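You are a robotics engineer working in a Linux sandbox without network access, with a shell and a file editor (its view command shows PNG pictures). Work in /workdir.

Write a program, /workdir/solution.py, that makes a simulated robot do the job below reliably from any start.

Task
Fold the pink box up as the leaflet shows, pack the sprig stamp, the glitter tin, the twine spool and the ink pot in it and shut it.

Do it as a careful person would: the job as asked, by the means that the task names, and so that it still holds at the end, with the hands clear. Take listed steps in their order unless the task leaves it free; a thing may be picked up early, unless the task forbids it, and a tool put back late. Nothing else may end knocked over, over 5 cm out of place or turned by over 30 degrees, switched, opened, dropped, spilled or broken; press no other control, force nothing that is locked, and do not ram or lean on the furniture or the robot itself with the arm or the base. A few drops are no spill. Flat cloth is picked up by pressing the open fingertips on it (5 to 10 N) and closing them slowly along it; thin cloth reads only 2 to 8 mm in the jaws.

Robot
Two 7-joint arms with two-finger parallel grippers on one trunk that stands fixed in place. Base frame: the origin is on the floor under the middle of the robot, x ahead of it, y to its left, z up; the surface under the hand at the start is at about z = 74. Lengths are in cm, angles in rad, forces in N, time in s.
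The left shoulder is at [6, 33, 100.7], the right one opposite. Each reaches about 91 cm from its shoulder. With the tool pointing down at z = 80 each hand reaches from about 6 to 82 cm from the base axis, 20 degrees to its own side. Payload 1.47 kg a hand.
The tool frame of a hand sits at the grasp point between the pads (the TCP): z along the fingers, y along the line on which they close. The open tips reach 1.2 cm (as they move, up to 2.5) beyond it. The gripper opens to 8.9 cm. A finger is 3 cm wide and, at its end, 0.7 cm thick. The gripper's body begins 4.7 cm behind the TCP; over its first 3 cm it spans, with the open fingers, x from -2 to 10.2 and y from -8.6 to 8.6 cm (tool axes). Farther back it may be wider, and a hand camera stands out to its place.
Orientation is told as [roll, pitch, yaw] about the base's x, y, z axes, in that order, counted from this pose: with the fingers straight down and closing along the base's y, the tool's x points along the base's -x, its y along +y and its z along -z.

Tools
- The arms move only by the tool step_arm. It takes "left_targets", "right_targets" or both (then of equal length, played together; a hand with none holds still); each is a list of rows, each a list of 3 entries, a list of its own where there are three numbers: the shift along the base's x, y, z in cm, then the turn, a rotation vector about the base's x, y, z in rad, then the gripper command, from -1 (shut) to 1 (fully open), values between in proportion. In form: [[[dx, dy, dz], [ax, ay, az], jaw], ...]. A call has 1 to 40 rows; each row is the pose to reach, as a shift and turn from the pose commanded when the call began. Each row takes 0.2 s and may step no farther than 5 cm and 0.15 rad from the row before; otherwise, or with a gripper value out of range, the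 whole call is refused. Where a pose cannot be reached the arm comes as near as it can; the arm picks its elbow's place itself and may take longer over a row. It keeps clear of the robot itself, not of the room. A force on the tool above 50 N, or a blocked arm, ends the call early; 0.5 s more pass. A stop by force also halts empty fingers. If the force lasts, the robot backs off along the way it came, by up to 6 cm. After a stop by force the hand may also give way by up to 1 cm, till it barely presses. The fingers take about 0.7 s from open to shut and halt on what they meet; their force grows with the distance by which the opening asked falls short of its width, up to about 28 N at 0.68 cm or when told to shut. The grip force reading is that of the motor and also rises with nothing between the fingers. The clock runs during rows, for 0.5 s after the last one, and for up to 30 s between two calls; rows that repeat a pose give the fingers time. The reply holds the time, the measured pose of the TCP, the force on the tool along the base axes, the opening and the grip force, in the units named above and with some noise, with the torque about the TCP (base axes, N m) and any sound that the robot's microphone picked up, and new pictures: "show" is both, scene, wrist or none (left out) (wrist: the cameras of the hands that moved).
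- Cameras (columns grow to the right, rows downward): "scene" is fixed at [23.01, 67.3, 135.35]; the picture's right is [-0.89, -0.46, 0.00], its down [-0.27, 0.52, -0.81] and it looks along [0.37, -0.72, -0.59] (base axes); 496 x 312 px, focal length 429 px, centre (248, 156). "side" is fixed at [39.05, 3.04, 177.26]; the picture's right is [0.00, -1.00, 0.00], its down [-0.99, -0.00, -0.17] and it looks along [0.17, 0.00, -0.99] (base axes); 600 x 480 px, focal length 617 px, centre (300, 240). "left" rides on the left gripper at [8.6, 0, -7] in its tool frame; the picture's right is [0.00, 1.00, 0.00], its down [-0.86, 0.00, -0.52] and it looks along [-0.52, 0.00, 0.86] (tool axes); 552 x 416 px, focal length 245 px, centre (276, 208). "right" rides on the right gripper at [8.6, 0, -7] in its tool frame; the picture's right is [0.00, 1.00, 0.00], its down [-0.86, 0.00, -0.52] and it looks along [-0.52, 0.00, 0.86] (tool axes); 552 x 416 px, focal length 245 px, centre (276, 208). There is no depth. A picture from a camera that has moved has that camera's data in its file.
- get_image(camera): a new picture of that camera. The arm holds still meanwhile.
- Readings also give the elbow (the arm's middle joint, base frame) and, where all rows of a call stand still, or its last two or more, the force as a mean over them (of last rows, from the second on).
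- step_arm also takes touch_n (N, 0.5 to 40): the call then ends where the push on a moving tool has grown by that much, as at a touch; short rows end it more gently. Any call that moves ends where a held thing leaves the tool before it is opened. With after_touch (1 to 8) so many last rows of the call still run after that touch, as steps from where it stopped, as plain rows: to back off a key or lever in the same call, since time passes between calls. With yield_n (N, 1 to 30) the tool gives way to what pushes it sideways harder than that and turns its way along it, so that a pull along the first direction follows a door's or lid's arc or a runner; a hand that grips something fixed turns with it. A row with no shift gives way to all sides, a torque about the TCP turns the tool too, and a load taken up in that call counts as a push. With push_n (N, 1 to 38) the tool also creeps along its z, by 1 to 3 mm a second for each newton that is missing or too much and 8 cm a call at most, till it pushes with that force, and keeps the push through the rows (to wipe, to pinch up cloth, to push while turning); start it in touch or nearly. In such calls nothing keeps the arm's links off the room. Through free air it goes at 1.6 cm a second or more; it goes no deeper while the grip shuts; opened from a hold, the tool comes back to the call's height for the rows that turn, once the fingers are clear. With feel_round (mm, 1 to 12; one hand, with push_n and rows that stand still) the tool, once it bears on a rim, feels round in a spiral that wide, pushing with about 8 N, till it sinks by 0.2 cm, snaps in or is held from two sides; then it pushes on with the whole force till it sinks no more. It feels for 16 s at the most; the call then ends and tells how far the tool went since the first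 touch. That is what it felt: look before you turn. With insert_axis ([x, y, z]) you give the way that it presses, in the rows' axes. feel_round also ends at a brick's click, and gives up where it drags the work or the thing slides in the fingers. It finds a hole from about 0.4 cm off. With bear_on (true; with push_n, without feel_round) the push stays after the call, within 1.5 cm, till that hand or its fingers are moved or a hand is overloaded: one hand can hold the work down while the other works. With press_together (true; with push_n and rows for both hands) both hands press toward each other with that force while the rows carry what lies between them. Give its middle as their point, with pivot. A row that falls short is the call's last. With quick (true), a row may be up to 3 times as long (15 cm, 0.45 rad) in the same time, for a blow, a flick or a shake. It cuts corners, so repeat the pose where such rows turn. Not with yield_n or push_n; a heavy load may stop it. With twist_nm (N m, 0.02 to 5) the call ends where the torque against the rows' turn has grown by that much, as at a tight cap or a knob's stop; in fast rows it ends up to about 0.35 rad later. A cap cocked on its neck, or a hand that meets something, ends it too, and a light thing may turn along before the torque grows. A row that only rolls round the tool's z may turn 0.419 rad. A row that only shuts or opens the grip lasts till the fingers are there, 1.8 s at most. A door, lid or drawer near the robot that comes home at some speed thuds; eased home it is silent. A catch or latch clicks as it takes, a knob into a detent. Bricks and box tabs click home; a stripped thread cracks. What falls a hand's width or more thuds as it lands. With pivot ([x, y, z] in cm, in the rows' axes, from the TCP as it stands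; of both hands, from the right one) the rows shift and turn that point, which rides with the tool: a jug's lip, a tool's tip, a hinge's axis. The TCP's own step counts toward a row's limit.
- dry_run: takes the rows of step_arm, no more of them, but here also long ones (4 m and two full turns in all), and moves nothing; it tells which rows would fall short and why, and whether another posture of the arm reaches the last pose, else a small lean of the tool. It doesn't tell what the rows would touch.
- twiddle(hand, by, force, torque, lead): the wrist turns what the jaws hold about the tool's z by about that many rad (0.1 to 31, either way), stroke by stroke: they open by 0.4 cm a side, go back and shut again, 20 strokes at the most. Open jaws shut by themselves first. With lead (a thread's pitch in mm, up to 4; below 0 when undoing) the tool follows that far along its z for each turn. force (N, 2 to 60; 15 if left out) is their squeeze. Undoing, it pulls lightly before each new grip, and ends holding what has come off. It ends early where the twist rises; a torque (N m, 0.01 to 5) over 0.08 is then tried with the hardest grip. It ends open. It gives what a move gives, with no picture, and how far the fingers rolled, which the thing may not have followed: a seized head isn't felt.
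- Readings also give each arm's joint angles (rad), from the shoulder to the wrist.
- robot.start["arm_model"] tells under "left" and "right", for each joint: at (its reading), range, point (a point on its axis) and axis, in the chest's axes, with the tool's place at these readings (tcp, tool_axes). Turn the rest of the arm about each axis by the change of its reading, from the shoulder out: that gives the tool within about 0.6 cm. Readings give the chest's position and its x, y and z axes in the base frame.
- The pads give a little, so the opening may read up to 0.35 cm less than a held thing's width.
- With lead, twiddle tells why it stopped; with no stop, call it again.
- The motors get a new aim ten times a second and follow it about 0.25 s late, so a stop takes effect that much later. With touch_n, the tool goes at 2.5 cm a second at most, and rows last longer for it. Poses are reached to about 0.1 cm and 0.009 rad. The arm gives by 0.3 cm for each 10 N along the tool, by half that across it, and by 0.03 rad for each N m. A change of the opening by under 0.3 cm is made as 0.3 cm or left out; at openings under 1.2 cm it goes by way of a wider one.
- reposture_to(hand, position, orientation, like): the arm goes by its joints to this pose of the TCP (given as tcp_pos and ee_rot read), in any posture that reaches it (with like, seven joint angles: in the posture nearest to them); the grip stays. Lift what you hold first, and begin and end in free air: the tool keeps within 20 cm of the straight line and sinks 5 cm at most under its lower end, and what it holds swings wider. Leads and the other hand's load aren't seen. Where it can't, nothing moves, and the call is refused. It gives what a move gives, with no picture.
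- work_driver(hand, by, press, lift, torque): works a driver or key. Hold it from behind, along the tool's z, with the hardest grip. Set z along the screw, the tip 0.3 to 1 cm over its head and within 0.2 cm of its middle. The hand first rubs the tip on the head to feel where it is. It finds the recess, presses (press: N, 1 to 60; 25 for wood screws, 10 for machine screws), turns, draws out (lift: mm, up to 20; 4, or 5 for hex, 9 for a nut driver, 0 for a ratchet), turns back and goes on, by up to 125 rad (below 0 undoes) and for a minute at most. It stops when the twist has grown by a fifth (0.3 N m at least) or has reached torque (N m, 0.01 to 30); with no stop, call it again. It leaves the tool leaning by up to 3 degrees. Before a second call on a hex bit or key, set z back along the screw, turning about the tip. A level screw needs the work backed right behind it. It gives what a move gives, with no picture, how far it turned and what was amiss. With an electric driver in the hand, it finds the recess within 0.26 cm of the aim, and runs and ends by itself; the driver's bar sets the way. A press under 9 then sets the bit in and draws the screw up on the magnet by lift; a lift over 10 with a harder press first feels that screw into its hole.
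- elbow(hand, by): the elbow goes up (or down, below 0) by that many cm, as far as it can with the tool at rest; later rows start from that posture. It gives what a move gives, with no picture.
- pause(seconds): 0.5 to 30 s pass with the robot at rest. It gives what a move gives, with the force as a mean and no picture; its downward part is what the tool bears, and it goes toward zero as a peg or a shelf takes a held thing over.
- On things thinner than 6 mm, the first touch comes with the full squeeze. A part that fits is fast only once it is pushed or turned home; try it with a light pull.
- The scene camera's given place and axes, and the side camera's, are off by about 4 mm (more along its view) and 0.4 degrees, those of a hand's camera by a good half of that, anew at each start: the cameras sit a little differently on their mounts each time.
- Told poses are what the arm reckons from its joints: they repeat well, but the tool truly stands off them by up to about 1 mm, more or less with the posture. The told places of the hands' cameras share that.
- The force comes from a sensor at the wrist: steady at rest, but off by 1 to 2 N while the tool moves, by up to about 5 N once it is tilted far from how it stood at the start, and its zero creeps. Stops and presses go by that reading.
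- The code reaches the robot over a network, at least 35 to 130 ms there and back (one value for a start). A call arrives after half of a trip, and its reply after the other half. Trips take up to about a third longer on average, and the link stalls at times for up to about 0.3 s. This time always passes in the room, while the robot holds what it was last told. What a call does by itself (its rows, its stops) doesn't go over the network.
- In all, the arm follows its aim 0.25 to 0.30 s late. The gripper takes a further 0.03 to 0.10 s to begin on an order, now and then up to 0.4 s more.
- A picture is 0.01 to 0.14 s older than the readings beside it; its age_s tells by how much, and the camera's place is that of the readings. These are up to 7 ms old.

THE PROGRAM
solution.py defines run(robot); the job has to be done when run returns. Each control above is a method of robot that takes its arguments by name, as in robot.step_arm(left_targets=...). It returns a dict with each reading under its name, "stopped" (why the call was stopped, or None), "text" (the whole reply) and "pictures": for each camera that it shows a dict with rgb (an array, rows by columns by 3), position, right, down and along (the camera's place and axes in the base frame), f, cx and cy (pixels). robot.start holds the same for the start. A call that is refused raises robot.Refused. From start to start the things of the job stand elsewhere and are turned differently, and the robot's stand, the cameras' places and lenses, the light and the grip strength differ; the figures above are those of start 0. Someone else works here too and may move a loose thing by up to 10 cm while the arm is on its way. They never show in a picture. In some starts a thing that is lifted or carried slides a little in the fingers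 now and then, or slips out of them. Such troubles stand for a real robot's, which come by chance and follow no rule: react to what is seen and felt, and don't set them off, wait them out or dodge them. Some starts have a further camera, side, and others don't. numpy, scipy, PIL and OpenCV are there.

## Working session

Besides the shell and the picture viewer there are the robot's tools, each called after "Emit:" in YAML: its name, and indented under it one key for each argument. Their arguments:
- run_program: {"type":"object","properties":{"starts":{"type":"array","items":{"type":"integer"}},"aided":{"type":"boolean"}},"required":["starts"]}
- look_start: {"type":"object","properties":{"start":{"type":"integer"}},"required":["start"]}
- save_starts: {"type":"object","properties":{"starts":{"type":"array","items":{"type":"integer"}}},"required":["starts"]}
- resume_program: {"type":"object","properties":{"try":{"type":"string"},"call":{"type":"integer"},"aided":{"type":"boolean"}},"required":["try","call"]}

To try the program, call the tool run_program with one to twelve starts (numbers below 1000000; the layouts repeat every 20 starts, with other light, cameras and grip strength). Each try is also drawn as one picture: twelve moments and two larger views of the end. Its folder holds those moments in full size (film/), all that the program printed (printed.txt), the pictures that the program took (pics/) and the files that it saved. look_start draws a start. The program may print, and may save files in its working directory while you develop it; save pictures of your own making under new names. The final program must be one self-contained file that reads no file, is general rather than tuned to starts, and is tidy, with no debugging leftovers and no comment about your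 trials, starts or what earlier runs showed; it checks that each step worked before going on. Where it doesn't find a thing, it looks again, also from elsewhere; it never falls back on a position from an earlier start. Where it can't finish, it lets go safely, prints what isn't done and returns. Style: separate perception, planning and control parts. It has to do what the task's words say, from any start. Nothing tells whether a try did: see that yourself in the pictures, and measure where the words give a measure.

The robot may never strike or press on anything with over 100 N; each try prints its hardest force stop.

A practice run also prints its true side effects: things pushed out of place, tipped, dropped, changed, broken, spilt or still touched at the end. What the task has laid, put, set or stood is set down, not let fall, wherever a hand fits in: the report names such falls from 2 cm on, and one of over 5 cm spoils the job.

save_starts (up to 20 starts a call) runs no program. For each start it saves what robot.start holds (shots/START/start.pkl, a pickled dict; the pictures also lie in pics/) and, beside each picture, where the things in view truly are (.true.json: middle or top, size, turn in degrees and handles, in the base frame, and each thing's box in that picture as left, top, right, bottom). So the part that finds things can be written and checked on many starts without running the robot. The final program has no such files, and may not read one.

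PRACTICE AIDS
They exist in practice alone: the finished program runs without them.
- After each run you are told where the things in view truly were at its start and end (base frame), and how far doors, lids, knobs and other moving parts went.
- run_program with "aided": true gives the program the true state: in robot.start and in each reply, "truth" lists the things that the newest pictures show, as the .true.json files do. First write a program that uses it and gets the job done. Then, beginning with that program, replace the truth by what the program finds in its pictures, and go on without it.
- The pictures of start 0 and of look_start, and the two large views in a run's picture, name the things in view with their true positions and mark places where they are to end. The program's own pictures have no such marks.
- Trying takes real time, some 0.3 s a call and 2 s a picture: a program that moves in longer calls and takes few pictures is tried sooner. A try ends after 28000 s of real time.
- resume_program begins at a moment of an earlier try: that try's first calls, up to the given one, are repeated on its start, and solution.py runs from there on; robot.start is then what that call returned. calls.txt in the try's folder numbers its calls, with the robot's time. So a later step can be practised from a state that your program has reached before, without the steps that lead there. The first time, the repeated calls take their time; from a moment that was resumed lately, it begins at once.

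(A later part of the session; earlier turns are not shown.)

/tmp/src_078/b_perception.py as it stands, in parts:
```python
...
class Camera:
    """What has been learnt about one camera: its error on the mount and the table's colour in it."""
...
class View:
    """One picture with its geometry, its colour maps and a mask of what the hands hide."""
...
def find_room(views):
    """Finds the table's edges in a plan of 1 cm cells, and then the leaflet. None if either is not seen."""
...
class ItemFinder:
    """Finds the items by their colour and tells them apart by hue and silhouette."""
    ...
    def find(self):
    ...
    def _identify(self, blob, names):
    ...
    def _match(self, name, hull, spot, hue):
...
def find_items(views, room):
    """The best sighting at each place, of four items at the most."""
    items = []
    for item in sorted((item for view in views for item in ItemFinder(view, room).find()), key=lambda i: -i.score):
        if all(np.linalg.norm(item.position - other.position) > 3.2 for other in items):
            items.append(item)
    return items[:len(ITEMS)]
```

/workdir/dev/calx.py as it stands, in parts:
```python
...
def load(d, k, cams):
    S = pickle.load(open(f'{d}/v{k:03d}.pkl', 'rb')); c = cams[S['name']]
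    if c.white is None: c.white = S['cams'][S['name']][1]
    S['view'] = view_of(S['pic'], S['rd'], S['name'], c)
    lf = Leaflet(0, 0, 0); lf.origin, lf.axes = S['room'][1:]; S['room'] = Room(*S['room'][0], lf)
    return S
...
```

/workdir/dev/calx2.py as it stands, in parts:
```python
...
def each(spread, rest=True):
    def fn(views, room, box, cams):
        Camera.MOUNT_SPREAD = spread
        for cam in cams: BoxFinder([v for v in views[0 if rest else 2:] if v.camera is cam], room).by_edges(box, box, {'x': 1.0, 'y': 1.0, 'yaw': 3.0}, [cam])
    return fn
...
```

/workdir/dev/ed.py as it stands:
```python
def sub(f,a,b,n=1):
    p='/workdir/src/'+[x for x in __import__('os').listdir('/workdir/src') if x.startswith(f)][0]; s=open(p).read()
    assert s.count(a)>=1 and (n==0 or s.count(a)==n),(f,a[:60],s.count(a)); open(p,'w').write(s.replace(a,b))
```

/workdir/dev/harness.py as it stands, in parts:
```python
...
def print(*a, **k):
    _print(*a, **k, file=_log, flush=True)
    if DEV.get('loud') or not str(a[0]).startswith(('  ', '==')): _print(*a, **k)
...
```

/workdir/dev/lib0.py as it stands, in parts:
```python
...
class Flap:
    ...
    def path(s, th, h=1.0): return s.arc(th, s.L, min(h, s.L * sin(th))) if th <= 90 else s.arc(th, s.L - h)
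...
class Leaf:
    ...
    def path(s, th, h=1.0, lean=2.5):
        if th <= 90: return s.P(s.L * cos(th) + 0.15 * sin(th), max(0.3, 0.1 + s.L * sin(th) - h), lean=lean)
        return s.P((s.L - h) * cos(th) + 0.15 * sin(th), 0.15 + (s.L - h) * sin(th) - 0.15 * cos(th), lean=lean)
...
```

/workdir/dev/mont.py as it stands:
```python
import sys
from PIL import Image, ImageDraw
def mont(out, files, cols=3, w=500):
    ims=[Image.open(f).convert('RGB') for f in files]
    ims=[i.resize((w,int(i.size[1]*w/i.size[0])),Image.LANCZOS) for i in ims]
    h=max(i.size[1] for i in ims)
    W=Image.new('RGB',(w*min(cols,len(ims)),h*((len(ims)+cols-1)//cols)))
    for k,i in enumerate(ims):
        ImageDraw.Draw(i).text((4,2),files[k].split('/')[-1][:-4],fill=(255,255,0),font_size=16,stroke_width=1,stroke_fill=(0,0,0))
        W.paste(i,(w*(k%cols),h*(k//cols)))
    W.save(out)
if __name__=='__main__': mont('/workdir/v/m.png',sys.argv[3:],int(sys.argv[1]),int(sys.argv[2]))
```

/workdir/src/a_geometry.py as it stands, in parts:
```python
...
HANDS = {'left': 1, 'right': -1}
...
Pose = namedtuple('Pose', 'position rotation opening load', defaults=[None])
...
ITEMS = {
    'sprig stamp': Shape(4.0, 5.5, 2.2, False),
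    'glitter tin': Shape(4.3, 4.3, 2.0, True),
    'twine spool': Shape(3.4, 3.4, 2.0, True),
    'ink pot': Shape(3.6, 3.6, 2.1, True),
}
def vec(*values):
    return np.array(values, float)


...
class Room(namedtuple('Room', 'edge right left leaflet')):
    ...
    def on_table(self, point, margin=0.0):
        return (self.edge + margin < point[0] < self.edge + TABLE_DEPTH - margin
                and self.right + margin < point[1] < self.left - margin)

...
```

```bash
cd /workdir && cat src/h_job.py | tail -120; grep -n "def grasp_choices" -B3 -A50 src/c_planning.py; grep -n "def free_slot" -B14 -A22 src/c_planning.py
```

```text
        if self.tries and self.is_shut():
            return
        self.tries += 1
        self.folder.square_up(self.states, sweep('flap'), place=packing_place)
        self.bring_lid_over()
        self.tuck_flap()
        self.press_home()
        self.arms.wait(5)
        if not self.is_shut():
            self.tuck += 3
            raise Setback('the lid has not stayed shut')

    def bring_lid_over(self):
        bench, arms, front, back = self.bench, self.arms, self.bench.front_hand, self.bench.lid_hand
        bench.travel(front, tool(bench.box, (0, -8, 11), 42))
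        bench.look(front, self.states)
        plan = Closing(bench.box)
        arms.move(front, plan.holding(26))
        self.folder.check_push(front, 26)
        bench.travel(back, plan.behind_lid(30, 0, 22))
        arms.move(back, plan.swinging())
        arms.move(front, [arms.pose(front)._replace(opening=0.0)] + plan.stepping_down())
        arms.move(back, dwell([plan.cap(slope) for slope in (35, 30, 25, 21, 19)]))
        arms.move(front, dwell([plan.guard(v, 2.7) for v in (-8.9, -8.6, -8.4)]))
        arms.move(front, [plan.guard(-11, 2.7), plan.on_flap(19, 35, 8), plan.on_flap(19, 0, 6)])
        bench.expect({'back wall': 90.0, 'lid': 71.0})

    def tuck_flap(self):
        bench, front, back = self.bench, self.bench.front_hand, self.bench.lid_hand
        bench.look(front, sweep('lid', 88, 48), sweep('flap'), drift=0.1)
        if abs(bench.box['back wall'] + bench.box['lid'] - 161) > 9:
            raise Setback('the lid has not come down')
        plan = Closing(bench.box)
        stages = [(19, flap, 25) for flap in (15, 30, 38, 45, 52, 60, 68, 76, 84, 90, 94, self.tuck, self.tuck)]
        stages += [(17, self.tuck, 28), (15, self.tuck, 31), (13, self.tuck - 1, 34), (11, self.tuck - 2, 34)]
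        forces = [np.interp(flap, (45, 100), (0, 8)) + (slope < 19) for slope, flap, _ in stages]
        self.arms.move_both({
            front: dwell([plan.on_flap(slope, flap, lean=lean, force=force)
                          for (slope, flap, lean), force in zip(stages, forces)]),
            back: dwell([plan.cap(slope, force=0.8 * force) for (slope, _, _), force in zip(stages, forces)])})
        pose = self.arms.aim[front]
        self.arms.move_both({front: [shifted(pose, bench.box.axes @ shift) for shift in (
            (0, -1.5, 0.2), (0, -4, 0.5), (0, -8, 4))], back: [plan.cap(11)] * 3})
        bench.expect({'back wall': 87.0, 'lid': 83.0, 'flap': 90.0})

    def press_home(self):
        bench, arms, back = self.bench, self.arms, self.bench.lid_hand
        bench.look(bench.front_hand, sweep('lid', 88, 48), sweep('flap'), drift=0.1)
        if bench.box['flap'] < 55:
            raise Setback('the flap has not gone in')
        plan = Closing(bench.box)
        arms.move(back, dwell([plan.cap(slope) for slope in (9, 7, 5, 3, 1.5, 0, -1.5)]))
        arms.wait(8)
        pose = arms.aim[back]
        arms.move(back, [shifted(pose, bench.box.axes @ shift) for shift in ((0, 0.5, 0.3), (0, 0.5, 0.3), (0, 1, 10))])
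        bench.expect({'back wall': 88.0, 'lid': 92.0})


# ======================================================================================
# The job
# ======================================================================================

class Job:
    def __init__(self, robot):
        self.setbacks = (Setback, robot.Refused)
        self.bench = Bench(robot)
        self.carrier = Carrier(self.bench)
        self.folder = Folder(self.bench, self.carrier)
        self.closer = Closer(self.bench, self.folder)

    def steps(self):
        """Each step with the number of attempts that it gets."""
        return [('lay the blank square', self.folder.prepare, 8),
                ('fold the ears up', self.folder.fold_ears, 4),
                ('raise the sides and roll the front wall in', self.folder.close_tray, 4),
                ('fold the wings and the flap up', self.folder.fold_lid_leaves, 5),
                ('raise the back wall', self.folder.raise_back_wall, 4),
                ('pack the items', self.carrier.pack, 10),
                ('shut the lid', self.closer.shut, 4)]

    def withdraw(self):
        """Lets go of everything and draws each low hand back along its fingers."""
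        arms = self.bench.arms
        for _ in range(2):
            try:
                self.carrier.let_go()
                paths = {}
                for hand in HANDS:
                    pose = arms.pose(hand)
                    if 0.3 < pose.opening < 3:
                        pose = pose._replace(opening=3.0)
                    back = -pose.rotation[:, 2] * 9 * (pose.position[2] < TABLE_Z + 25)
                    paths[hand] = [pose] * 3 + [shifted(pose, back * share) for share in (0.1, 0.4, 0.7, 1)]
                arms.move_both(paths)
                self.bench.rest(*HANDS)
                return
            except self.setbacks as trouble:
                print(f'While drawing back: {trouble}')

    def attempt(self, title, step, attempts):
        for _ in range(attempts):
            try:
                step()
                return True
            except self.setbacks as trouble:
                print(f'Could not {title} yet: {trouble}')
                self.withdraw()
        return False

    def run(self):
        steps = self.steps()
        for index, step in enumerate(steps):
            if not self.attempt(*step):
                print('Not done: ' + '; '.join(title for title, _, _ in steps[index:]))
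                return
        print('The box is folded, packed and shut.')


def run(robot):
    Job(robot).run()
98-    return Pose(tip - along * tip_reach(grasp.width), rotation, float(np.clip(grasp.width + slack, 0, OPEN)))
99-
100-
101:def grasp_choices(hand, item, shoulder, obstacles):
102-    """Grasps that keep clear, the upright ones first. A tilt leans the hand back toward its shoulder."""
103-    shape = ITEMS[item.name]
104-    bearing = np.degrees(np.arctan2(*(item.position - shoulder)[1::-1]))
105-    if shape.round:
106-        turns = [(bearing + 15 * k, shape.width) for k in range(24)]
107-    else:
108-        turns = [(item.yaw + 90 * k, shape.length if k % 2 else shape.width) for k in range(4)]
109-    choices = []
110-    for yaw, width in turns:
111-        facing = cos(yaw - bearing)
112-        turn = HANDS[hand] * heading(orientation(yaw), hand)
113-        if not -25 < turn < 280:
114-            continue
115-        twist = turn - HANDS[hand] * bearing
116-        for tilt in (0, 10, 20, 30, 40, 50) if abs(facing) > 0.45 else (0,):
117-            grasp = Grasp(yaw, -tilt * np.sign(facing), width)
118-            pose = grasp_pose(grasp, item.position, 2.4)
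119-            if np.vstack(hand_parts(pose)[4:])[:, 2].min() > TABLE_Z + 1.5:
120-                room = min(obstacles.clearance([pose, shifted(pose, 6 * UP)]), 2.0)
121-                if room > 0.5:
122-                    cost = tilt + 8 * (2 - room) + abs(twist - 60) / 30 + 20 * (width > shape.width)
123-                    choices.append((cost, grasp))
124-    return [grasp for _, grasp in sorted(choices)]
125-
126-
127-def carry_path(hand, start, goal, obstacles):
128-    """A low way for a held item: straight, or out to the side and along a lane nearer to the robot.
129-
130-    It leads over the top only where no low way is clear.
131-    """
132-    room, s = obstacles.room, HANDS[hand]
133-    ways = [between(hand, start, goal)]
134-    for out in (-99, 30, 35, 40):
135-        wide = shifted(start, vec(0, s * max(0.0, out - s * start.position[1]), 0))
136-        for lane in (room.leaflet.origin[0] - 11, min(goal.position[0], start.position[0]), room.edge + 4):
137-            first, second = (shifted(pose, vec(min(0.0, lane - pose.position[0]), 0, 0)) for pose in (wide, goal))
138-            for rotation in (start.rotation, goal.rotation, TOOL_DOWN):
139-                ways.append(through(hand, [start, wide, first, first._replace(rotation=rotation),
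140-                                           second._replace(rotation=rotation), second, goal]))
141-    at_ends = obstacles.clearance([start, goal]) - 0.2
142-    low = obstacles.clearest(ways, min(at_ends, 1.8))
143-    high = [through(hand, [start, at_height(start, z), at_height(goal, z), goal]) for z in (12, 20, 28)]
144-    return obstacles.clearest([low] + high, min(at_ends, 0.9))
145-
146-
147-BLANK_MIDDLE = 6.9
148-WORK_ZONE = [(-17.5, 17.5, -17, 38), (-10, 10, -21, 0), (-4, 7, -24, 43.5)]
149-
150-
151-def work_place(box, room):
```

```bash
cd /workdir && cat dev/load.py dev/build.sh dev/ed.py; sed -n 110,125p src/b_perception.py; grep -n "def free_slot" -B14 -A22 src/*.py; cat runs/095_start128/pics/007_right.json; ls shots; nproc
```

```text
import glob,json,pickle,sys,time
for f in sorted(glob.glob('/workdir/src/*.py')): exec(compile(open(f).read(),f,'exec'))
np.set_printoptions(precision=2,suppress=True,linewidth=200)
from PIL import Image
def pose_of(rd,h): return Pose(np.array(rd[h+'_tcp_pos']),Rotation.from_euler('xyz',rd[h+'_ee_rot']).as_matrix()@TOOL_DOWN,max(0,rd[h+'_opening']))
def view_of(pic,rd,name,cam): return View(pic,cam,pose_of(rd,name) if name in HANDS else None,[pose_of(rd,h) for h in HANDS if h!=name])
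def truth_of(s):
    T={}
    for f in glob.glob(f'/workdir/shots/{s}/pics/*.true.json'):
        for t in json.load(open(f))['things']: T[t['name']]=t
    return T
def rundir(r):
    r,_,s=str(r).partition(':'); return glob.glob(f'/workdir/runs/{int(r):03d}_start{s or chr(42)}')[0]
def saved(r,k,cams=None):
    S=pickle.load(open(f'{rundir(r)}/v{k:03d}.pkl','rb')); c=(cams or {}).get(S['name'])
    if c is None: c=Camera(); c.mount,c.white=S['cams'][S['name']]
    S['view']=view_of(S['pic'],S['rd'],S['name'],c); S['box']=Box(*S['box'])
    if S['room']:
        lf=Leaflet(0,0,0); lf.origin,lf.axes=S['room'][1:]; S['room']=Room(*S['room'][0],lf)
    return S
def overlay(view,pic,box=None,room=None,items=(),k=2):
    im=cv2.resize(np.asarray(pic['rgb'],np.uint8),None,fx=k,fy=k,interpolation=cv2.INTER_CUBIC)
    m=cv2.resize(view.clear.astype(np.uint8),None,fx=k,fy=k,interpolation=0); cv2.drawContours(im,cv2.findContours(m,cv2.RETR_LIST,2)[0],-1,(255,255,0),1)
    eye,ax=view.placement()
    def poly(P,c):
        for a,b in zip(P,np.roll(P,-1,0)):
            q=a+(b-a)*np.linspace(0,1,12)[:,None]; q=q[(q-eye)@ax[:,2]>1]
            if len(q)>1: cv2.polylines(im,[np.round(((view.pixels(q)+.5)*k-.5)*8).astype(np.int32)],False,c,1,cv2.LINE_AA,3)
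    if box:
        for P in box.outlines(eye).values(): poly(P,(0,60,255))
    if room: poly(room.leaflet.board(),(0,160,0))
    for s in items:
        P=footprint(ITEMS[s.name],s.yaw)+s.position+UP*ITEMS[s.name].height; poly(P[cv2.convexHull(view.pixels(P).astype(np.float32),returnPoints=False).ravel()],(0,160,0))
    return im
def sheet(ims,cols,w,out='/workdir/v/m.png',labels=None):
    ims=[cv2.resize(i,(w,int(w*416/552)),interpolation=cv2.INTER_AREA) for i in ims]
    for i,l in zip(ims,labels or []): cv2.putText(i,str(l),(4,18),0,.6,(255,255,0),2)
    ims+=[ims[0]*0]*(-len(ims)%cols)
    Image.fromarray(np.vstack([np.hstack(ims[i:i+cols]) for i in range(0,len(ims),cols)])).save(out)
#!/bin/bash
# build.sh final | build.sh "dict(state=..., last=..)"
cd /workdir
cat src/*.py > solution.py
if [ "$1" != final ]; then echo -e "\nDEV = ${1:-dict()}" >> solution.py; cat dev/harness.py >> solution.py; fi
python3 -m py_compile solution.py && wc -l solution.py
def sub(f,a,b,n=1):
    p='/workdir/src/'+[x for x in __import__('os').listdir('/workdir/src') if x.startswith(f)][0]; s=open(p).read()
    assert s.count(a)>=1 and (n==0 or s.count(a)==n),(f,a[:60],s.count(a)); open(p,'w').write(s.replace(a,b))
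        self.redder, self.bluer = np.log(red / green), np.log(blue / green)
        self.light = green / np.float32(white[1])
        self.clipped = rgb[..., 0] > 250
        headroom = np.log((255 * white[1] / white[0] + 4) / green).astype(np.float32)
        hue_fits = np.clip((self.bluer + 0.17) / 0.1, 0, 1) * np.clip((0.33 - self.bluer) / 0.1, 0, 1)
        self.chroma = (red - green) * hue_fits
        self.pink = np.clip(self.redder / np.clip(headroom, 0.03, 0.24), 0, 1) * hue_fits
        self.warm = self.bluer < -0.12
        self.purple = (self.bluer > 0.28) & (self.redder > 0.03)
        self.grey = (np.abs(self.redder) < 0.07) & (np.abs(self.bluer) < 0.09) & (self.light > 0.5)
        self.trust = self.clear * np.clip(headroom / 0.05, 0, 1) * (self.light > 0.25)

    def evidence(self, room):
        """At half size: +1 where the card is seen, -1 where it is seen not to be, else 0."""
        votes = np.clip(self.pink * 3 - 1.4, -1, 1) * self.trust * ~(self.warm | self.purple)
        on_leaflet = np.minimum(votes, 0) * self.paint([room.leaflet.board()])
src/d_folding.py-385-        direction = vec(cos(turned), sin(turned))
src/d_folding.py-386-        along = min(along or np.interp(flap, (45, 99), (3.5, 2.8)), (5.75 - crease[1]) / min(direction[1], -0.01))
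src/d_folding.py-387-        tip = crease + along * direction + HALF * vec(sin(turned), -cos(turned)) - 0.7 * vec(cos(lean), sin(lean))
src/d_folding.py-388-        return tool(self.box, (0, *tip), lean, load=(0, -force, 0))
src/d_folding.py-389-
src/d_folding.py-390-
src/d_folding.py-391-SLOTS = {'sprig stamp': (3.5, 2.9), 'glitter tin': (-3.7, 2.9), 'ink pot': (3.6, -2.8), 'twine spool': (-3.6, -2.8)}
src/d_folding.py-392-
src/d_folding.py-393-
src/d_folding.py-394-def in_tray(box, item):
src/d_folding.py-395-    u, v, _ = box.to_box(item.position)
src/d_folding.py-396-    return abs(u) < 8.5 and abs(v) < 8.0
src/d_folding.py-397-
src/d_folding.py-398-
src/d_folding.py:399:def free_slot(box, item, others):
src/d_folding.py-400-    """The item's own slot or, where another item lies there, the roomiest one."""
src/d_folding.py-401-    def room(slot):
src/d_folding.py-402-        return min([np.linalg.norm(box.to_box(other.position)[:2] - slot) for other in others] + [5.0])
src/d_folding.py-403-
src/d_folding.py-404-    return max([SLOTS[item.name], *SLOTS.values()], key=room)
src/d_folding.py-405-
src/d_folding.py-406-
src/d_folding.py-407-def packing_place(box, room):
src/d_folding.py-408-    """Far enough from the table's edge that items can be carried round the lid over the table."""
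src/d_folding.py-409-    square = work_place(box, room)
src/d_folding.py-410-    return square.having({'x': max(square['x'], min(room.edge + 20, room.leaflet.origin[0] - 13))})
{"position": [32.47, -25.8, 118.15], "right": [0.1719, 0.9851, 0.001], "down": [0.9048, -0.1583, 0.3952], "along": [0.3895, -0.0669, -0.9186], "f": 245.3, "cx": 276.0, "cy": 208.0, "age_s": 0.042}0
1
10
11
12
13
14
15
16
17
18
19
2
3
4
5
6
7
8
9
2
```

```bash
cd /workdir && cat > dev/t_names.py <<'EOF'
exec(open('/workdir/dev/load.py').read())
import os
A=np.array([[0,1,0],[-0.856,0,-0.517],[-0.517,0,0.856]]).T
def pic_of(f):
    j=json.load(open(f[:-4]+'.json')); j['rgb']=np.asarray(Image.open(f).convert('RGB')); return j
def pose_from(j):
    C=np.array([j['right'],j['down'],j['along']]).T; R=Rotation.from_matrix(C@A.T).as_matrix()
    return Pose(np.array(j['position'])-R@vec(8.6,0,-7),R,8.88)
def looks(d):
    fs=[f for f in sorted(glob.glob(d+'/pics/*.png')) if ('left' in f or 'right' in f) and '/000_' not in f]
    js=[json.load(open(f[:-4]+'.json')) for f in fs]
    cams={h:Camera() for h in HANDS}; room=None; i=0
    while i<len(fs):
        n=int(os.path.basename(fs[i])[:3])
        if i+1<len(fs) and js[i]['position'][2]>117 and js[i+1]['position'][2]>117 and 'left' in fs[i] and os.path.basename(fs[i+1])==f'{n+1:03d}_right.png':
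            ps=[pic_of(fs[i]),pic_of(fs[i+1])]; po=[pose_from(p) for p in ps]
            views=[View(ps[k],cams[h],po[k],[po[1-k]]) for k,h in enumerate(('left','right'))]
            room=room or find_room(views)
            if room: yield 'survey',n,views,room
            i+=2; continue
        if room and 89.4<js[i]['position'][2]<90.0:
            p=pic_of(fs[i]); h='left' if 'left' in fs[i] else 'right'; po=pose_from(p)
            if po.rotation[2,2]<-0.99: yield 'pick',n,[View(p,cams[h],po,[])],room
        i+=1
if __name__=='__main__':
    tot=bad=0
    for d in sys.argv[1:]:
        for kind,n,views,room in looks(d):
            its=find_items(views,room); names=[i.name for i in its]
            if kind=='survey':
                tot+=1
                if len(set(names))<len(names) or len(names)<4:
                    bad+=len(set(names))<len(names)
                    print(d[-12:],n,[(i.name[:5],np.round(i.position[:2]).tolist(),round(i.score,2)) for i in its],flush=True)
    print('surveys',tot,'with a name twice',bad)
EOF
(python3 dev/t_names.py runs/095_start* runs/091_start10[2-6] > /tmp/a.txt 2>&1 &  python3 dev/t_names.py runs/094_start* runs/091_start10[7-9] runs/091_start11* > /tmp/b.txt 2>&1; wait); cut -c1-220 /tmp/a.txt /tmp/b.txt | awk '{print}' | tail -70
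```

```text
095_start122 520 []
095_start123 521 []
095_start124 505 []
095_start125 503 []
095_start126 554 []
095_start127 521 []
095_start128 6 [('glitt', [75.0, 35.0], np.float64(0.87)), ('sprig', [61.0, -30.0], np.float64(0.85)), ('glitt', [45.0, -23.0], np.float64(0.79)), ('ink p', [61.0, 30.0], np.float64(0.73))]
095_start128 538 []
095_start129 573 []
095_start130 6 [('twine', [69.0, -28.0], np.float64(0.91)), ('sprig', [68.0, -38.0], np.float64(0.84)), ('glitt', [61.0, 42.0], np.float64(0.84))]
095_start130 47 [('twine', [47.0, -38.0], np.float64(0.93)), ('glitt', [61.0, 42.0], np.float64(0.85)), ('sprig', [68.0, -38.0], np.float64(0.84))]
095_start130 90 [('twine', [47.0, -38.0], np.float64(0.93)), ('glitt', [61.0, 42.0], np.float64(0.85)), ('sprig', [68.0, -38.0], np.float64(0.85))]
095_start130 190 [('twine', [47.0, -38.0], np.float64(0.92)), ('glitt', [61.0, 42.0], np.float64(0.87)), ('sprig', [68.0, -38.0], np.float64(0.85))]
095_start130 308 [('twine', [47.0, -38.0], np.float64(0.93)), ('glitt', [61.0, 42.0], np.float64(0.85)), ('sprig', [68.0, -38.0], np.float64(0.84))]
095_start130 328 [('twine', [47.0, -38.0], np.float64(0.94)), ('sprig', [68.0, -38.0], np.float64(0.85)), ('glitt', [61.0, 42.0], np.float64(0.84))]
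095_start130 398 [('twine', [47.0, -38.0], np.float64(0.93)), ('sprig', [68.0, -38.0], np.float64(0.86)), ('glitt', [61.0, 42.0], np.float64(0.86))]
095_start130 416 [('twine', [47.0, -38.0], np.float64(0.94)), ('glitt', [61.0, 42.0], np.float64(0.85)), ('sprig', [68.0, -38.0], np.float64(0.84))]
095_start130 449 [('twine', [47.0, -38.0], np.float64(0.93)), ('sprig', [68.0, -38.0], np.float64(0.85)), ('glitt', [61.0, 42.0], np.float64(0.84))]
095_start130 480 [('twine', [47.0, -38.0], np.float64(0.94)), ('glitt', [61.0, 42.0], np.float64(0.85)), ('sprig', [65.0, 2.0], np.float64(0.73))]
095_start130 508 [('twine', [47.0, -38.0], np.float64(0.94)), ('glitt', [57.0, 1.0], np.float64(0.86)), ('sprig', [64.0, 1.0], np.float64(0.74))]
095_start130 535 [('twine', [57.0, 7.0], np.float64(0.92)), ('glitt', [57.0, 1.0], np.float64(0.85)), ('sprig', [64.0, 2.0], np.float64(0.74))]
095_start130 611 []
095_start131 557 []
091_start102 505 []
091_start103 521 []
091_start104 492 []
091_start105 500 []
091_start106 549 []
surveys 265 with a name twice 1
094_start112 523 []
094_start113 589 []
094_start114 511 []
094_start115 518 []
094_start116 591 []
094_start117 490 []
094_start118 496 []
094_start119 521 []
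094_start120 526 []
094_start121 519 []
091_start107 518 []
091_start108 524 []
091_start109 544 []
091_start110 4 [('twine', [69.0, -28.0], np.float64(0.85)), ('glitt', [61.0, 41.0], np.float64(0.85)), ('sprig', [68.0, -38.0], np.float64(0.82))]
091_start110 44 [('twine', [47.0, -38.0], np.float64(0.89)), ('glitt', [61.0, 41.0], np.float64(0.84)), ('sprig', [68.0, -38.0], np.float64(0.81))]
091_start110 67 [('twine', [47.0, -38.0], np.float64(0.91)), ('glitt', [61.0, 41.0], np.float64(0.86)), ('sprig', [68.0, -38.0], np.float64(0.82))]
091_start110 109 [('twine', [47.0, -38.0], np.float64(0.91)), ('glitt', [61.0, 41.0], np.float64(0.83)), ('sprig', [68.0, -38.0], np.float64(0.83))]
091_start110 207 [('twine', [47.0, -38.0], np.float64(0.9)), ('glitt', [61.0, 41.0], np.float64(0.84)), ('sprig', [68.0, -38.0], np.float64(0.82))]
091_start110 324 [('twine', [47.0, -38.0], np.float64(0.92)), ('glitt', [61.0, 41.0], np.float64(0.83)), ('sprig', [68.0, -38.0], np.float64(0.82))]
091_start110 342 [('twine', [47.0, -38.0], np.float64(0.91)), ('glitt', [61.0, 41.0], np.float64(0.86)), ('sprig', [68.0, -38.0], np.float64(0.82))]
091_start110 363 [('twine', [47.0, -38.0], np.float64(0.91)), ('glitt', [61.0, 41.0], np.float64(0.87)), ('sprig', [68.0, -38.0], np.float64(0.83))]
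091_start110 432 [('twine', [47.0, -38.0], np.float64(0.9)), ('glitt', [61.0, 41.0], np.float64(0.85)), ('sprig', [68.0, -38.0], np.float64(0.82))]
091_start110 450 [('twine', [47.0, -38.0], np.float64(0.9)), ('glitt', [61.0, 41.0], np.float64(0.87)), ('sprig', [68.0, -38.0], np.float64(0.82))]
091_start110 472 [('twine', [47.0, -38.0], np.float64(0.91)), ('glitt', [61.0, 41.0], np.float64(0.85)), ('sprig', [68.0, -38.0], np.float64(0.82))]
091_start110 483 [('twine', [47.0, -38.0], np.float64(0.92)), ('glitt', [61.0, 41.0], np.float64(0.84)), ('sprig', [68.0, -38.0], np.float64(0.82))]
091_start110 513 [('twine', [47.0, -38.0], np.float64(0.9)), ('glitt', [61.0, 41.0], np.float64(0.84)), ('sprig', [65.0, 1.0], np.float64(0.63))]
091_start110 540 [('twine', [47.0, -38.0], np.float64(0.92)), ('glitt', [58.0, 1.0], np.float64(0.88)), ('sprig', [65.0, 1.0], np.float64(0.57))]
091_start110 568 [('twine', [58.0, 6.0], np.float64(0.92)), ('glitt', [58.0, 1.0], np.float64(0.86)), ('sprig', [65.0, 1.0], np.float64(0.58))]
091_start110 648 []
091_start111 531 []
surveys 273 with a name twice 0
```

```bash
cd /workdir; python3 - <<EOF
import glob, json, os
fs=sorted(glob.glob('runs/095_start129/pics/*.png'))
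out=[]
for f in fs:
    j=json.load(open(f[:-4]+'.json'))
    p=j.get('position')
    if p and int(os.path.basename(f)[:3])>395: out.append((os.path.basename(f)[:-4],[round(x) for x in p]))
print(out)
EOF
```

```text
[('402_left', [33, 26, 118]), ('403_right', [32, -26, 118]), ('405_right', [54, -15, 96]), ('416_left', [33, 26, 118]), ('417_right', [32, -26, 118]), ('418_left', [33, 26, 118]), ('419_right', [32, -26, 118]), ('422_right', [61, -29, 90]), ('427_left', [33, 26, 118]), ('432_left', [33, 26, 118]), ('433_right', [33, -26, 118]), ('436_right', [53, -18, 90]), ('443_left', [33, 26, 118]), ('444_right', [32, -26, 118]), ('447_right', [48, -17, 90]), ('452_left', [33, 26, 118]), ('454_left', [33, 26, 118]), ('462_left', [33, 26, 118]), ('463_right', [33, -26, 118]), ('466_left', [68, 30, 85]), ('481_left', [33, 26, 118]), ('482_right', [33, -26, 118]), ('485_left', [62, 33, 90]), ('490_right', [33, -26, 118]), ('493_right', [33, -26, 118]), ('503_left', [33, 26, 118]), ('504_right', [33, -26, 118]), ('507_right', [30, -26, 90]), ('513_left', [33, 26, 118]), ('515_left', [33, 26, 118]), ('523_left', [33, 26, 118]), ('524_right', [32, -26, 118]), ('527_left', [54, 28, 90]), ('532_right', [32, -26, 118]), ('535_right', [32, -26, 118]), ('546_left', [33, 26, 118]), ('547_right', [32, -26, 118]), ('548_left', [33, 26, 118]), ('549_right', [32, -26, 118]), ('551_right', [54, -21, 92]), ('559_right', [54, -23, 94]), ('562_right', [54, -28, 91]), ('573_left', [33, 26, 118]), ('574_right', [33, -26, 118]), ('576_right', [31, -6, 96])]
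```

```bash
cd /workdir && P=runs/095_start129/pics; python3 dev/mont.py 3 480 $P/419_right.png $P/422_right.png $P/433_right.png $P/436_right.png $P/444_right.png $P/447_right.png
```

```text
(no output)
```

View /workdir/v/m.png

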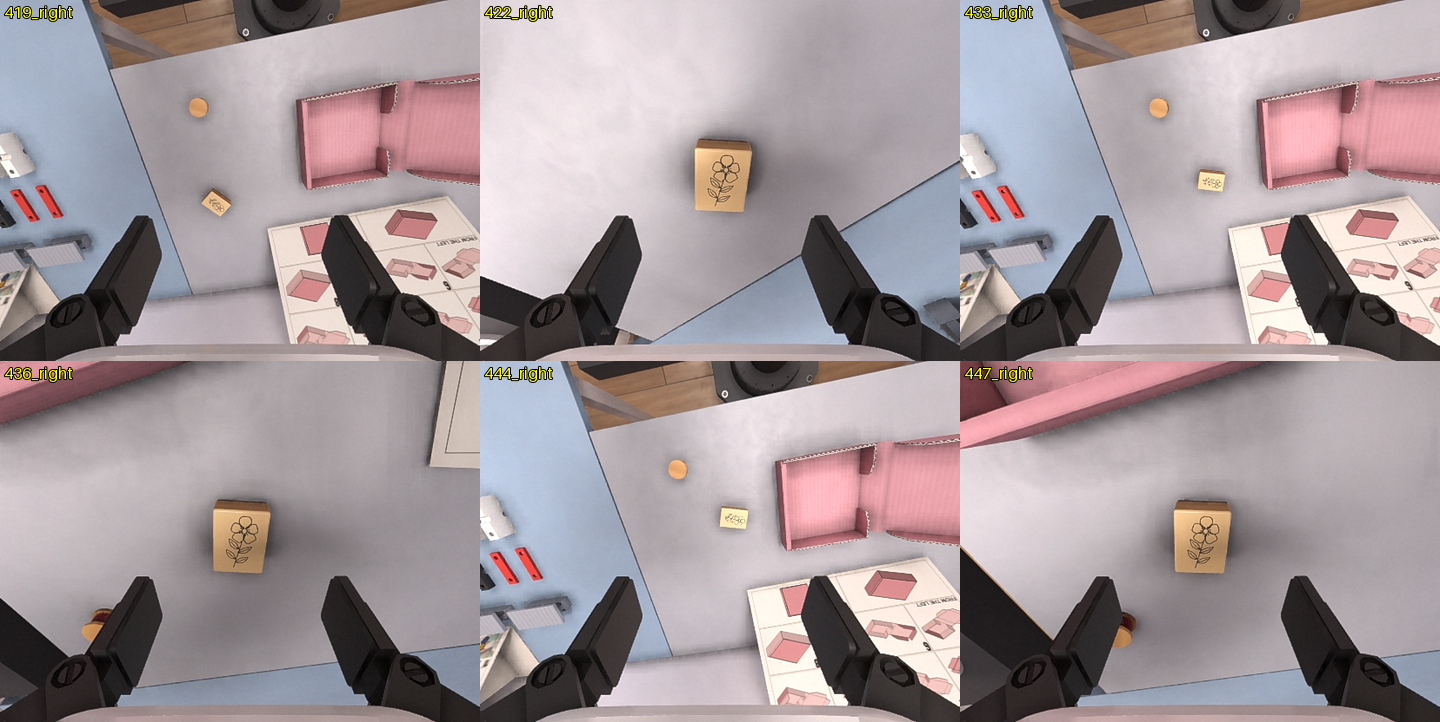

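```bash
cd /workdir && sed -n 1,26p src/a_geometry.py && cat > /tmp/dump.py <<'EOF'
import sys
out=sys.argv[1]; dirs=sys.argv[2:]; __name__='x'
exec(open('/workdir/dev/t_names.py').read())
res={}
for d in dirs:
    for kind,n,views,room in looks(d):
        res[d[-12:],kind,n]=[(i.name,*np.round(i.position[:2],2).tolist(),round(float(i.yaw),1)) for i in find_items(views,room)]
pickle.dump(res,open(out,'wb'))
EOF
(python3 /tmp/dump.py /tmp/old_a.pkl runs/095_start* runs/091_start10[2-6] &  python3 /tmp/dump.py /tmp/old_b.pkl runs/094_start* runs/091_start10[7-9] runs/091_start11*; wait)
python3 - <<'EOF'
import sys; sys.path.insert(0,'/workdir/dev')
from ed import sub
sub('b', '''    def find(self):
        view, items = self.view, []
''','''    def find(self):
        """For each sighting, the items that it may be, the likeliest first."""
        view, sightings = self.view, []
''')
sub('b','''                items.append(self._identify((labels == label) & colour, names))
        return [item for item in items if item and item.score > 0.45]
''','''                matches = self._identify((labels == label) & colour, names)
                sightings.append([item for item in matches if item.score > 0.45])
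        return [matches for matches in sightings if matches]
''')
sub('b','''self.room.on_table(spot, 0.5)):
            return None
''','''self.room.on_table(spot, 0.5)):
            return []
''')
sub('b','''[rim].mean() > 0.4:
            return None
''','''[rim].mean() > 0.4:
            return []
''')
sub('b','''        item = max((self._match(name, hull, spot, hue) for name in names), key=lambda match: match.score)
        return item._replace(score=item.score * self.allowed[rim].mean())
''','''        matches = sorted((self._match(name, hull, spot, hue) for name in names), key=lambda item: -item.score)
        return [item._replace(score=item.score * self.allowed[rim].mean()) for item in matches]
''')
sub('b','''    """The best sighting at each place, of four items at the most."""
    items = []
    for item in sorted((item for view in views for item in ItemFinder(view, room).find()), key=lambda i: -i.score):
        if all(np.linalg.norm(item.position - other.position) > 3.2 for other in items):
            items.append(item)
    return items[:len(ITEMS)]
''','''    """The best sighting at each place, of four at the most. They are named together, as there is one of each item."""
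    sightings = [matches for view in views for matches in ItemFinder(view, room).find()]
    places = []
    for matches in sorted(sightings, key=lambda each: -each[0].score):
        if all(np.linalg.norm(matches[0].position - other[0].position) > 3.2 for other in places):
            places.append(matches)

    def merit(items):
        return sum(item.score for item in items) + 0.3 * len({item.name for item in items})

    return list(max(product(*places[:len(ITEMS)]), key=merit))
''')
EOF
grep -n "product\|itertools" src/*.py
```

```text
"""Folds the pink mailer box, packs the four craft items in it and shuts it.

Parts: geometry, perception, planning, control and the job itself.
Lengths are in cm, forces in N and angles in degrees. The box frame has its origin on the table
under the middle of the base, u across the blank (away from the robot), v toward the lid and z up.
"""
import re
from collections import namedtuple
from contextlib import suppress

import cv2
import numpy as np
from scipy.spatial import cKDTree
from scipy.spatial.transform import Rotation

# ======================================================================================
# Geometry
# ======================================================================================

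TABLE_Z = 74.0
TABLE_DEPTH = 59.0
CARD = 0.3
HALF = CARD / 2
OPEN = 8.89
HANDS = {'left': 1, 'right': -1}
SIDES = {'far': 1, 'near': -1}
src/b_perception.py:392:    return list(max(product(*places[:len(ITEMS)]), key=merit))
```

```bash
cd /workdir && python3 - <<'EOF'
import sys; sys.path.insert(0,'/workdir/dev')
from ed import sub
sub('a','from contextlib import suppress\n','from contextlib import suppress\nfrom itertools import product\n')
EOF
(python3 /tmp/dump.py /tmp/new_a.pkl runs/095_start* runs/091_start10[2-6] &  python3 /tmp/dump.py /tmp/new_b.pkl runs/094_start* runs/091_start10[7-9] runs/091_start11*; wait)
python3 - <<'EOF'
import pickle
o={**pickle.load(open('/tmp/old_a.pkl','rb')),**pickle.load(open('/tmp/old_b.pkl','rb'))}
n={**pickle.load(open('/tmp/new_a.pkl','rb')),**pickle.load(open('/tmp/new_b.pkl','rb'))}
print(len(o),len(n))
for k in o:
    if o[k]!=n[k]: print(k,'\n  old',o[k],'\n  new',n[k])
EOF
```

```text
719 719
('095_start128', 'survey', 6) 
  old [('glitter tin', 74.57, 34.7, 0.0), ('sprig stamp', 60.73, -29.8, 30.0), ('glitter tin', 45.21, -23.14, 0.0), ('ink pot', 60.62, 29.85, 0.0)] 
  new [('glitter tin', 74.57, 34.7, 0.0), ('sprig stamp', 60.73, -29.8, 30.0), ('twine spool', 45.43, -22.99, 0.0), ('ink pot', 60.62, 29.85, 0.0)]
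```

```bash
cd /workdir && dev/build.sh final && cp solution.py keep/final_c.py && diff keep/final_b.py keep/final_c.py | grep -c '^[<>]' ; awk 'length>120' solution.py | wc -l; python3 -m pyflakes solution.py 2>/dev/null
```

```text
2158 solution.py
34
0
```

Emit:
run_program:
  starts: [128,132,133,134,135,136,137,138,139,140,141]

```text
start 128: the program ran to its end; ended at 1015 s after 480 calls; force stops 0; side effects: none; picture: runs/096_start128/film.png
truly, at the start (base frame, cm): pink box middle [46.4, 11.1, 74.1], turned 143.0 degrees; sprig stamp middle [60.8, -29.8, 75.1], turned 123.0 degrees; pink box inside top [46.3, 11.0, 74.3], turned 143.0 degrees; glitter tin middle [74.5, 34.5, 75.0], turned 6.0 degrees; twine spool middle [45.4, -23.0, 75.0], turned -50.0 degrees; ink pot middle [60.5, 29.6, 75.0], turned -115.0 degrees; pink box right front ear middle [44.2, 26.2, 74.1], turned to -0.0 degrees (shut 90.0, open 0.0); pink box right side middle [37.7, 17.7, 74.1], turned to 0.0 degrees (shut 90.0, open 0.0); pink box left lid wing middle [41.9, -11.3, 74.1], turned to 0.0 degrees (shut 90.0, open 0.0); pink box lid middle [34.2, -5.1, 74.1], turned to -0.0 degrees (shut 90.0, open 0.0); pink box front wall middle [52.7, 19.4, 74.1], turned to -0.0 degrees (shut 90.0, open 0.0); pink box lid flap middle [28.5, -12.7, 74.1], turned to 0.0 degrees (shut 90.0, open 0.0); pink box back wall middle [40.1, 2.8, 74.1], turned to -0.0 degrees (shut 90.0, open 0.0); pink box left back ear middle [48.9, -3.7, 74.1], turned to 0.0 degrees (shut 90.0, open 0.0); pink box wall top middle [54.3, 21.5, 74.1], turned to -0.0 degrees (shut 90.0, open 0.0); pink box inner wall middle [55.8, 23.5, 74.1], turned to 0.0 degrees (shut 90.0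, open 0.0)
truly, at the end (base frame, cm): pink box middle [49.6, 7.6, 74.1], turned -180.0 degrees; pink box inside top [49.6, 7.5, 74.3], turned -180.0 degrees; glitter tin middle [45.8, 4.0, 75.3], turned 34.0 degrees; twine spool middle [46.2, 10.6, 75.3], turned -68.0 degrees; ink pot middle [53.1, 10.1, 75.4], turned -82.0 degrees; pink box wall top middle [49.5, 15.5, 78.7], turned to 86.6 degrees (shut 90.0, open 0.0); pink box right front ear middle [43.7, 15.4, 76.4], turned to 89.6 degrees (shut 90.0, open 0.0); pink box front wall middle [49.5, 15.8, 76.4], turned to 89.4 degrees (shut 90.0, open 0.0); pink box inner wall middle [49.5, 15.1, 76.5], turned to 92.5 degrees (shut 90.0, open 0.0); pink box lid flap middle [49.5, 14.7, 76.3], turned to 85.5 degrees (shut 90.0, open 0.0); pink box left front ear middle [55.3, 15.5, 76.4], turned to 89.6 degrees (shut 90.0, open 0.0); pink box lid middle [49.6, 7.0, 78.4], turned to 94.2 degrees (shut 90.0, open 0.0); pink box right side middle [40.9, 7.6, 76.4], turned to 89.5 degrees (shut 90.0, open 0.0); pink box right lid wing middle [41.4, 7.1, 76.6], turned to 92.0 degrees (shut 90.0, open 0.0); pink box left lid wing middle [57.7, 7.3, 76.6], turned to 91.5 degrees (shut 90.0, open 0.0); pink box left side middle [58.2, 7.7, 76.4], turned to 89.5 degrees (shut 90.0, open 0.0)
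truly, parts that move: pink box right front ear turns from 90 (shut) to 0 (open) degrees: -0 at the start, -0 to 150.6 on the way, 89.6 at the end; pink box right side turns from 90 (shut) to 0 (open) degrees: 0 at the start, 0 to 92 on the way, 89.5 at the end; pink box left lid wing turns from 90 (shut) to 0 (open) degrees: 0 at the start, 0 to 153.8 on the way, 91.5 at the end; pink box lid turns from 90 (shut) to 0 (open) degrees: -0 at the start, -0.6 to 94.2 on the way, 94.2 at the end; pink box front wall turns from 90 (shut) to 0 (open) degrees: -0 at the start, -0 to 90.5 on the way, 89.4 at the end; pink box lid flap turns from 90 (shut) to 0 (open) degrees: 0 at the start, 0 to 116.9 on the way, 85.5 at the end; pink box back wall turns from 90 (shut) to 0 (open) degrees: -0 at the start, -0 to 90.6 on the way, 87.8 at the end; pink box left back ear turns from 90 (shut) to 0 (open) degrees: 0 at the start, 0 to 150.5 on the way, 90.1 at the end
The box is folded, packed and shut.

start 132: the program ran to its end; ended at 975 s after 469 calls; force stops 0; side effects: none; picture: runs/096_start132/film.png
truly, at the start (base frame, cm): pink box middle [41.0, 4.2, 74.1], turned -175.0 degrees; sprig stamp middle [56.5, -31.7, 75.1], turned -47.0 degrees; pink box inside top [41.1, 4.0, 74.3], turned -175.0 degrees; glitter tin middle [38.3, 29.3, 75.0], turned -52.0 degrees; twine spool middle [70.1, -28.8, 75.0], turned -1.0 degrees; ink pot middle [63.0, 28.6, 75.0], turned -55.0 degrees; pink box lid middle [42.9, -16.1, 74.1], turned to 0.0 degrees (shut 90.0, open 0.0); pink box back wall middle [42.0, -6.2, 74.1], turned to -0.0 degrees (shut 90.0, open 0.0); pink box left lid wing middle [52.8, -15.5, 74.1], turned to 0.0 degrees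 (shut 90.0, open 0.0); pink box wall top middle [39.9, 17.2, 74.1], turned to -0.0 degrees (shut 90.0, open 0.0); pink box inner wall middle [39.6, 19.7, 74.1], turned to 0.0 degrees (shut 90.0, open 0.0); pink box front wall middle [40.1, 14.6, 74.1], turned to -0.0 degrees (shut 90.0, open 0.0); pink box right lid wing middle [33.0, -17.2, 74.1], turned to 0.0 degrees (shut 90.0, open 0.0); pink box lid flap middle [43.7, -25.5, 74.1], turned to 0.0 degrees (shut 90.0, open 0.0); pink box left back ear middle [52.8, -5.2, 74.1], turned to 0.0 degrees (shut 90.0, open 0.0); pink box left front ear middle [50.9, 15.8, 74.1], turned to -0.0 degrees (shut 90.0, open 0.0)
truly, at the end (base frame, cm): pink box middle [45.2, 8.1, 74.1], turned 179.0 degrees; sprig stamp middle [48.4, 5.0, 75.4], turned -1.0 degrees; pink box inside top [45.2, 7.9, 74.3], turned 179.0 degrees; glitter tin middle [41.4, 5.0, 75.3], turned -30.0 degrees; ink pot middle [49.0, 10.9, 75.4], turned -28.0 degrees; pink box wall top middle [45.4, 15.9, 78.7], turned to 90.6 degrees (shut 90.0, open 0.0); pink box right front ear middle [39.6, 16.1, 76.4], turned to 89.6 degrees (shut 90.0, open 0.0); pink box front wall middle [45.4, 16.3, 76.4], turned to 89.3 degrees (shut 90.0, open 0.0); pink box inner wall middle [45.4, 15.5, 76.4], turned to 88.5 degrees (shut 90.0, open 0.0); pink box lid flap middle [45.3, 15.1, 76.2], turned to 85.0 degrees (shut 90.0, open 0.0); pink box left front ear middle [51.2, 15.8, 76.4], turned to 89.6 degrees (shut 90.0, open 0.0); pink box lid middle [45.2, 7.4, 78.4], turned to 94.6 degrees (shut 90.0, open 0.0); pink box right side middle [36.5, 8.3, 76.4], turned to 89.5 degrees (shut 90.0, open 0.0); pink box right lid wing middle [37.1, 7.8, 76.6], turned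 to 94.1 degrees (shut 90.0, open 0.0); pink box left lid wing middle [53.3, 7.4, 76.6], turned to 90.5 degrees (shut 90.0, open 0.0); pink box left side middle [53.8, 7.9, 76.4], turned to 89.5 degrees (shut 90.0, open 0.0)
truly, parts that move: pink box lid turns from 90 (shut) to 0 (open) degrees: 0 at the start, -0.7 to 94.6 on the way, 94.6 at the end; pink box back wall turns from 90 (shut) to 0 (open) degrees: -0 at the start, -0 to 90.6 on the way, 87.6 at the end; pink box left lid wing turns from 90 (shut) to 0 (open) degrees: 0 at the start, 0 to 152 on the way, 90.5 at the end; pink box wall top turns from 90 (shut) to 0 (open) degrees: -0 at the start, -0 to 98.8 on the way, 90.6 at the end; pink box inner wall turns from 90 (shut) to 0 (open) degrees: 0 at the start, -1.1 to 110 on the way, 88.5 at the end; pink box front wall turns from 90 (shut) to 0 (open) degrees: -0 at the start, -0 to 90.5 on the way, 89.3 at the end; pink box right lid wing turns from 90 (shut) to 0 (open) degrees: 0 at the start, 0 to 158.3 on the way, 94.1 at the end; pink box lid flap turns from 90 (shut) to 0 (open) degrees: 0 at the start, 0 to 116.1 on the way, 85 at the end
The box is folded, packed and shut.

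start 133: the program ran to its end; ended at 1075 s after 538 calls; force stops 0; side effects: none; picture: runs/096_start133/film.png
truly, at the start (base frame, cm): pink box middle [59.0, 4.8, 74.1], turned 144.0 degrees; sprig stamp middle [65.7, -34.3, 75.1], turned -86.0 degrees; pink box inside top [58.9, 4.6, 74.3], turned 144.0 degrees; glitter tin middle [80.9, 36.6, 75.0], turned 85.0 degrees; twine spool middle [77.8, -20.0, 75.0], turned 135.0 degrees; ink pot middle [54.8, 32.2, 75.0], turned 10.0 degrees; white bearing middle [51.8, -68.4, 76.0], turned -90.0 degrees; white bearing middle [51.8, -74.6, 76.0], turned -90.0 degrees; side cheek middle [51.8, -80.8, 76.0], turned -90.0 degrees; pink box right side middle [50.2, 11.2, 74.1], turned to 0.0 degrees (shut 90.0, open 0.0); pressure pad middle [63.8, -68.4, 74.4], turned -90.0 degrees; pink box right front ear middle [56.5, 19.8, 74.1], turned to -0.0 degrees (shut 90.0, open 0.0); pressure pad middle [63.8, -74.6, 74.4], turned -90.0 degrees; side cheek middle [51.8, -87.0, 76.0], turned -90.0 degrees; pink box right back ear middle [44.1, 2.9, 74.1], turned to 0.0 degrees (shut 90.0, open 0.0); black bearing middle [63.8, -80.8, 74.9], turned -90.0 degrees
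truly, at the end (base frame, cm): pink box middle [59.2, 4.6, 74.1], turned 178.0 degrees; sprig stamp middle [62.6, 1.9, 75.4], turned 178.0 degrees; pink box inside top [59.2, 4.4, 74.3], turned 178.0 degrees; glitter tin middle [55.6, 1.6, 75.3], turned 110.0 degrees; twine spool middle [55.8, 7.7, 75.3], turned 109.0 degrees; ink pot middle [63.1, 7.2, 75.4], turned 39.0 degrees; pink box right front ear middle [53.7, 12.7, 76.4], turned to 89.6 degrees (shut 90.0, open 0.0); pink box wall top middle [59.5, 12.5, 78.7], turned to 89.2 degrees (shut 90.0, open 0.0); pink box front wall middle [59.5, 12.8, 76.4], turned to 89.3 degrees (shut 90.0, open 0.0); pink box right side middle [50.6, 4.9, 76.4], turned to 89.5 degrees (shut 90.0, open 0.0); pink box inner wall middle [59.5, 12.1, 76.4], turned to 89.9 degrees (shut 90.0, open 0.0); pink box right lid wing middle [51.2, 4.4, 76.6], turned to 95.1 degrees (shut 90.0, open 0.0); pink box lid flap middle [59.5, 11.6, 76.3], turned to 85.0 degrees (shut 90.0, open 0.0); pink box right back ear middle [52.9, -3.0, 76.4], turned to 89.6 degrees (shut 90.0, open 0.0); pink box lid middle [59.2, 3.9, 78.4], turned to 94.6 degrees (shut 90.0, open 0.0); pink box left front ear middle [65.3, 12.2, 76.4], turned to 89.6 degrees (shut 90.0, open 0.0)
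truly, parts that move: pink box right side turns from 90 (shut) to 0 (open) degrees: 0 at the start, 0 to 92 on the way, 89.5 at the end; pink box right front ear turns from 90 (shut) to 0 (open) degrees: -0 at the start, -0 to 150.1 on the way, 89.6 at the end; pink box right back ear turns from 90 (shut) to 0 (open) degrees: 0 at the start, 0 to 151.3 on the way, 89.6 at the end; pink box lid flap turns from 90 (shut) to 0 (open) degrees: 0 at the start, 0 to 122.1 on the way, 85 at the end; pink box lid turns from 90 (shut) to 0 (open) degrees: -0 at the start, -0.7 to 94.6 on the way, 94.6 at the end; pink box left lid wing turns from 90 (shut) to 0 (open) degrees: 0 at the start, 0 to 152.6 on the way, 90.9 at the end; pink box right lid wing turns from 90 (shut) to 0 (open) degrees: 0 at the start, 0 to 160 on the way, 95.1 at the end; pink box back wall turns from 90 (shut) to 0 (open) degrees: -0 at the start, -0.2 to 90.6 on the way, 87.4 at the end
The box is folded, packed and shut.

start 134: the program ran to its end; ended at 999 s after 463 calls; force stops 0; side effects: none; picture: runs/096_start134/film.png
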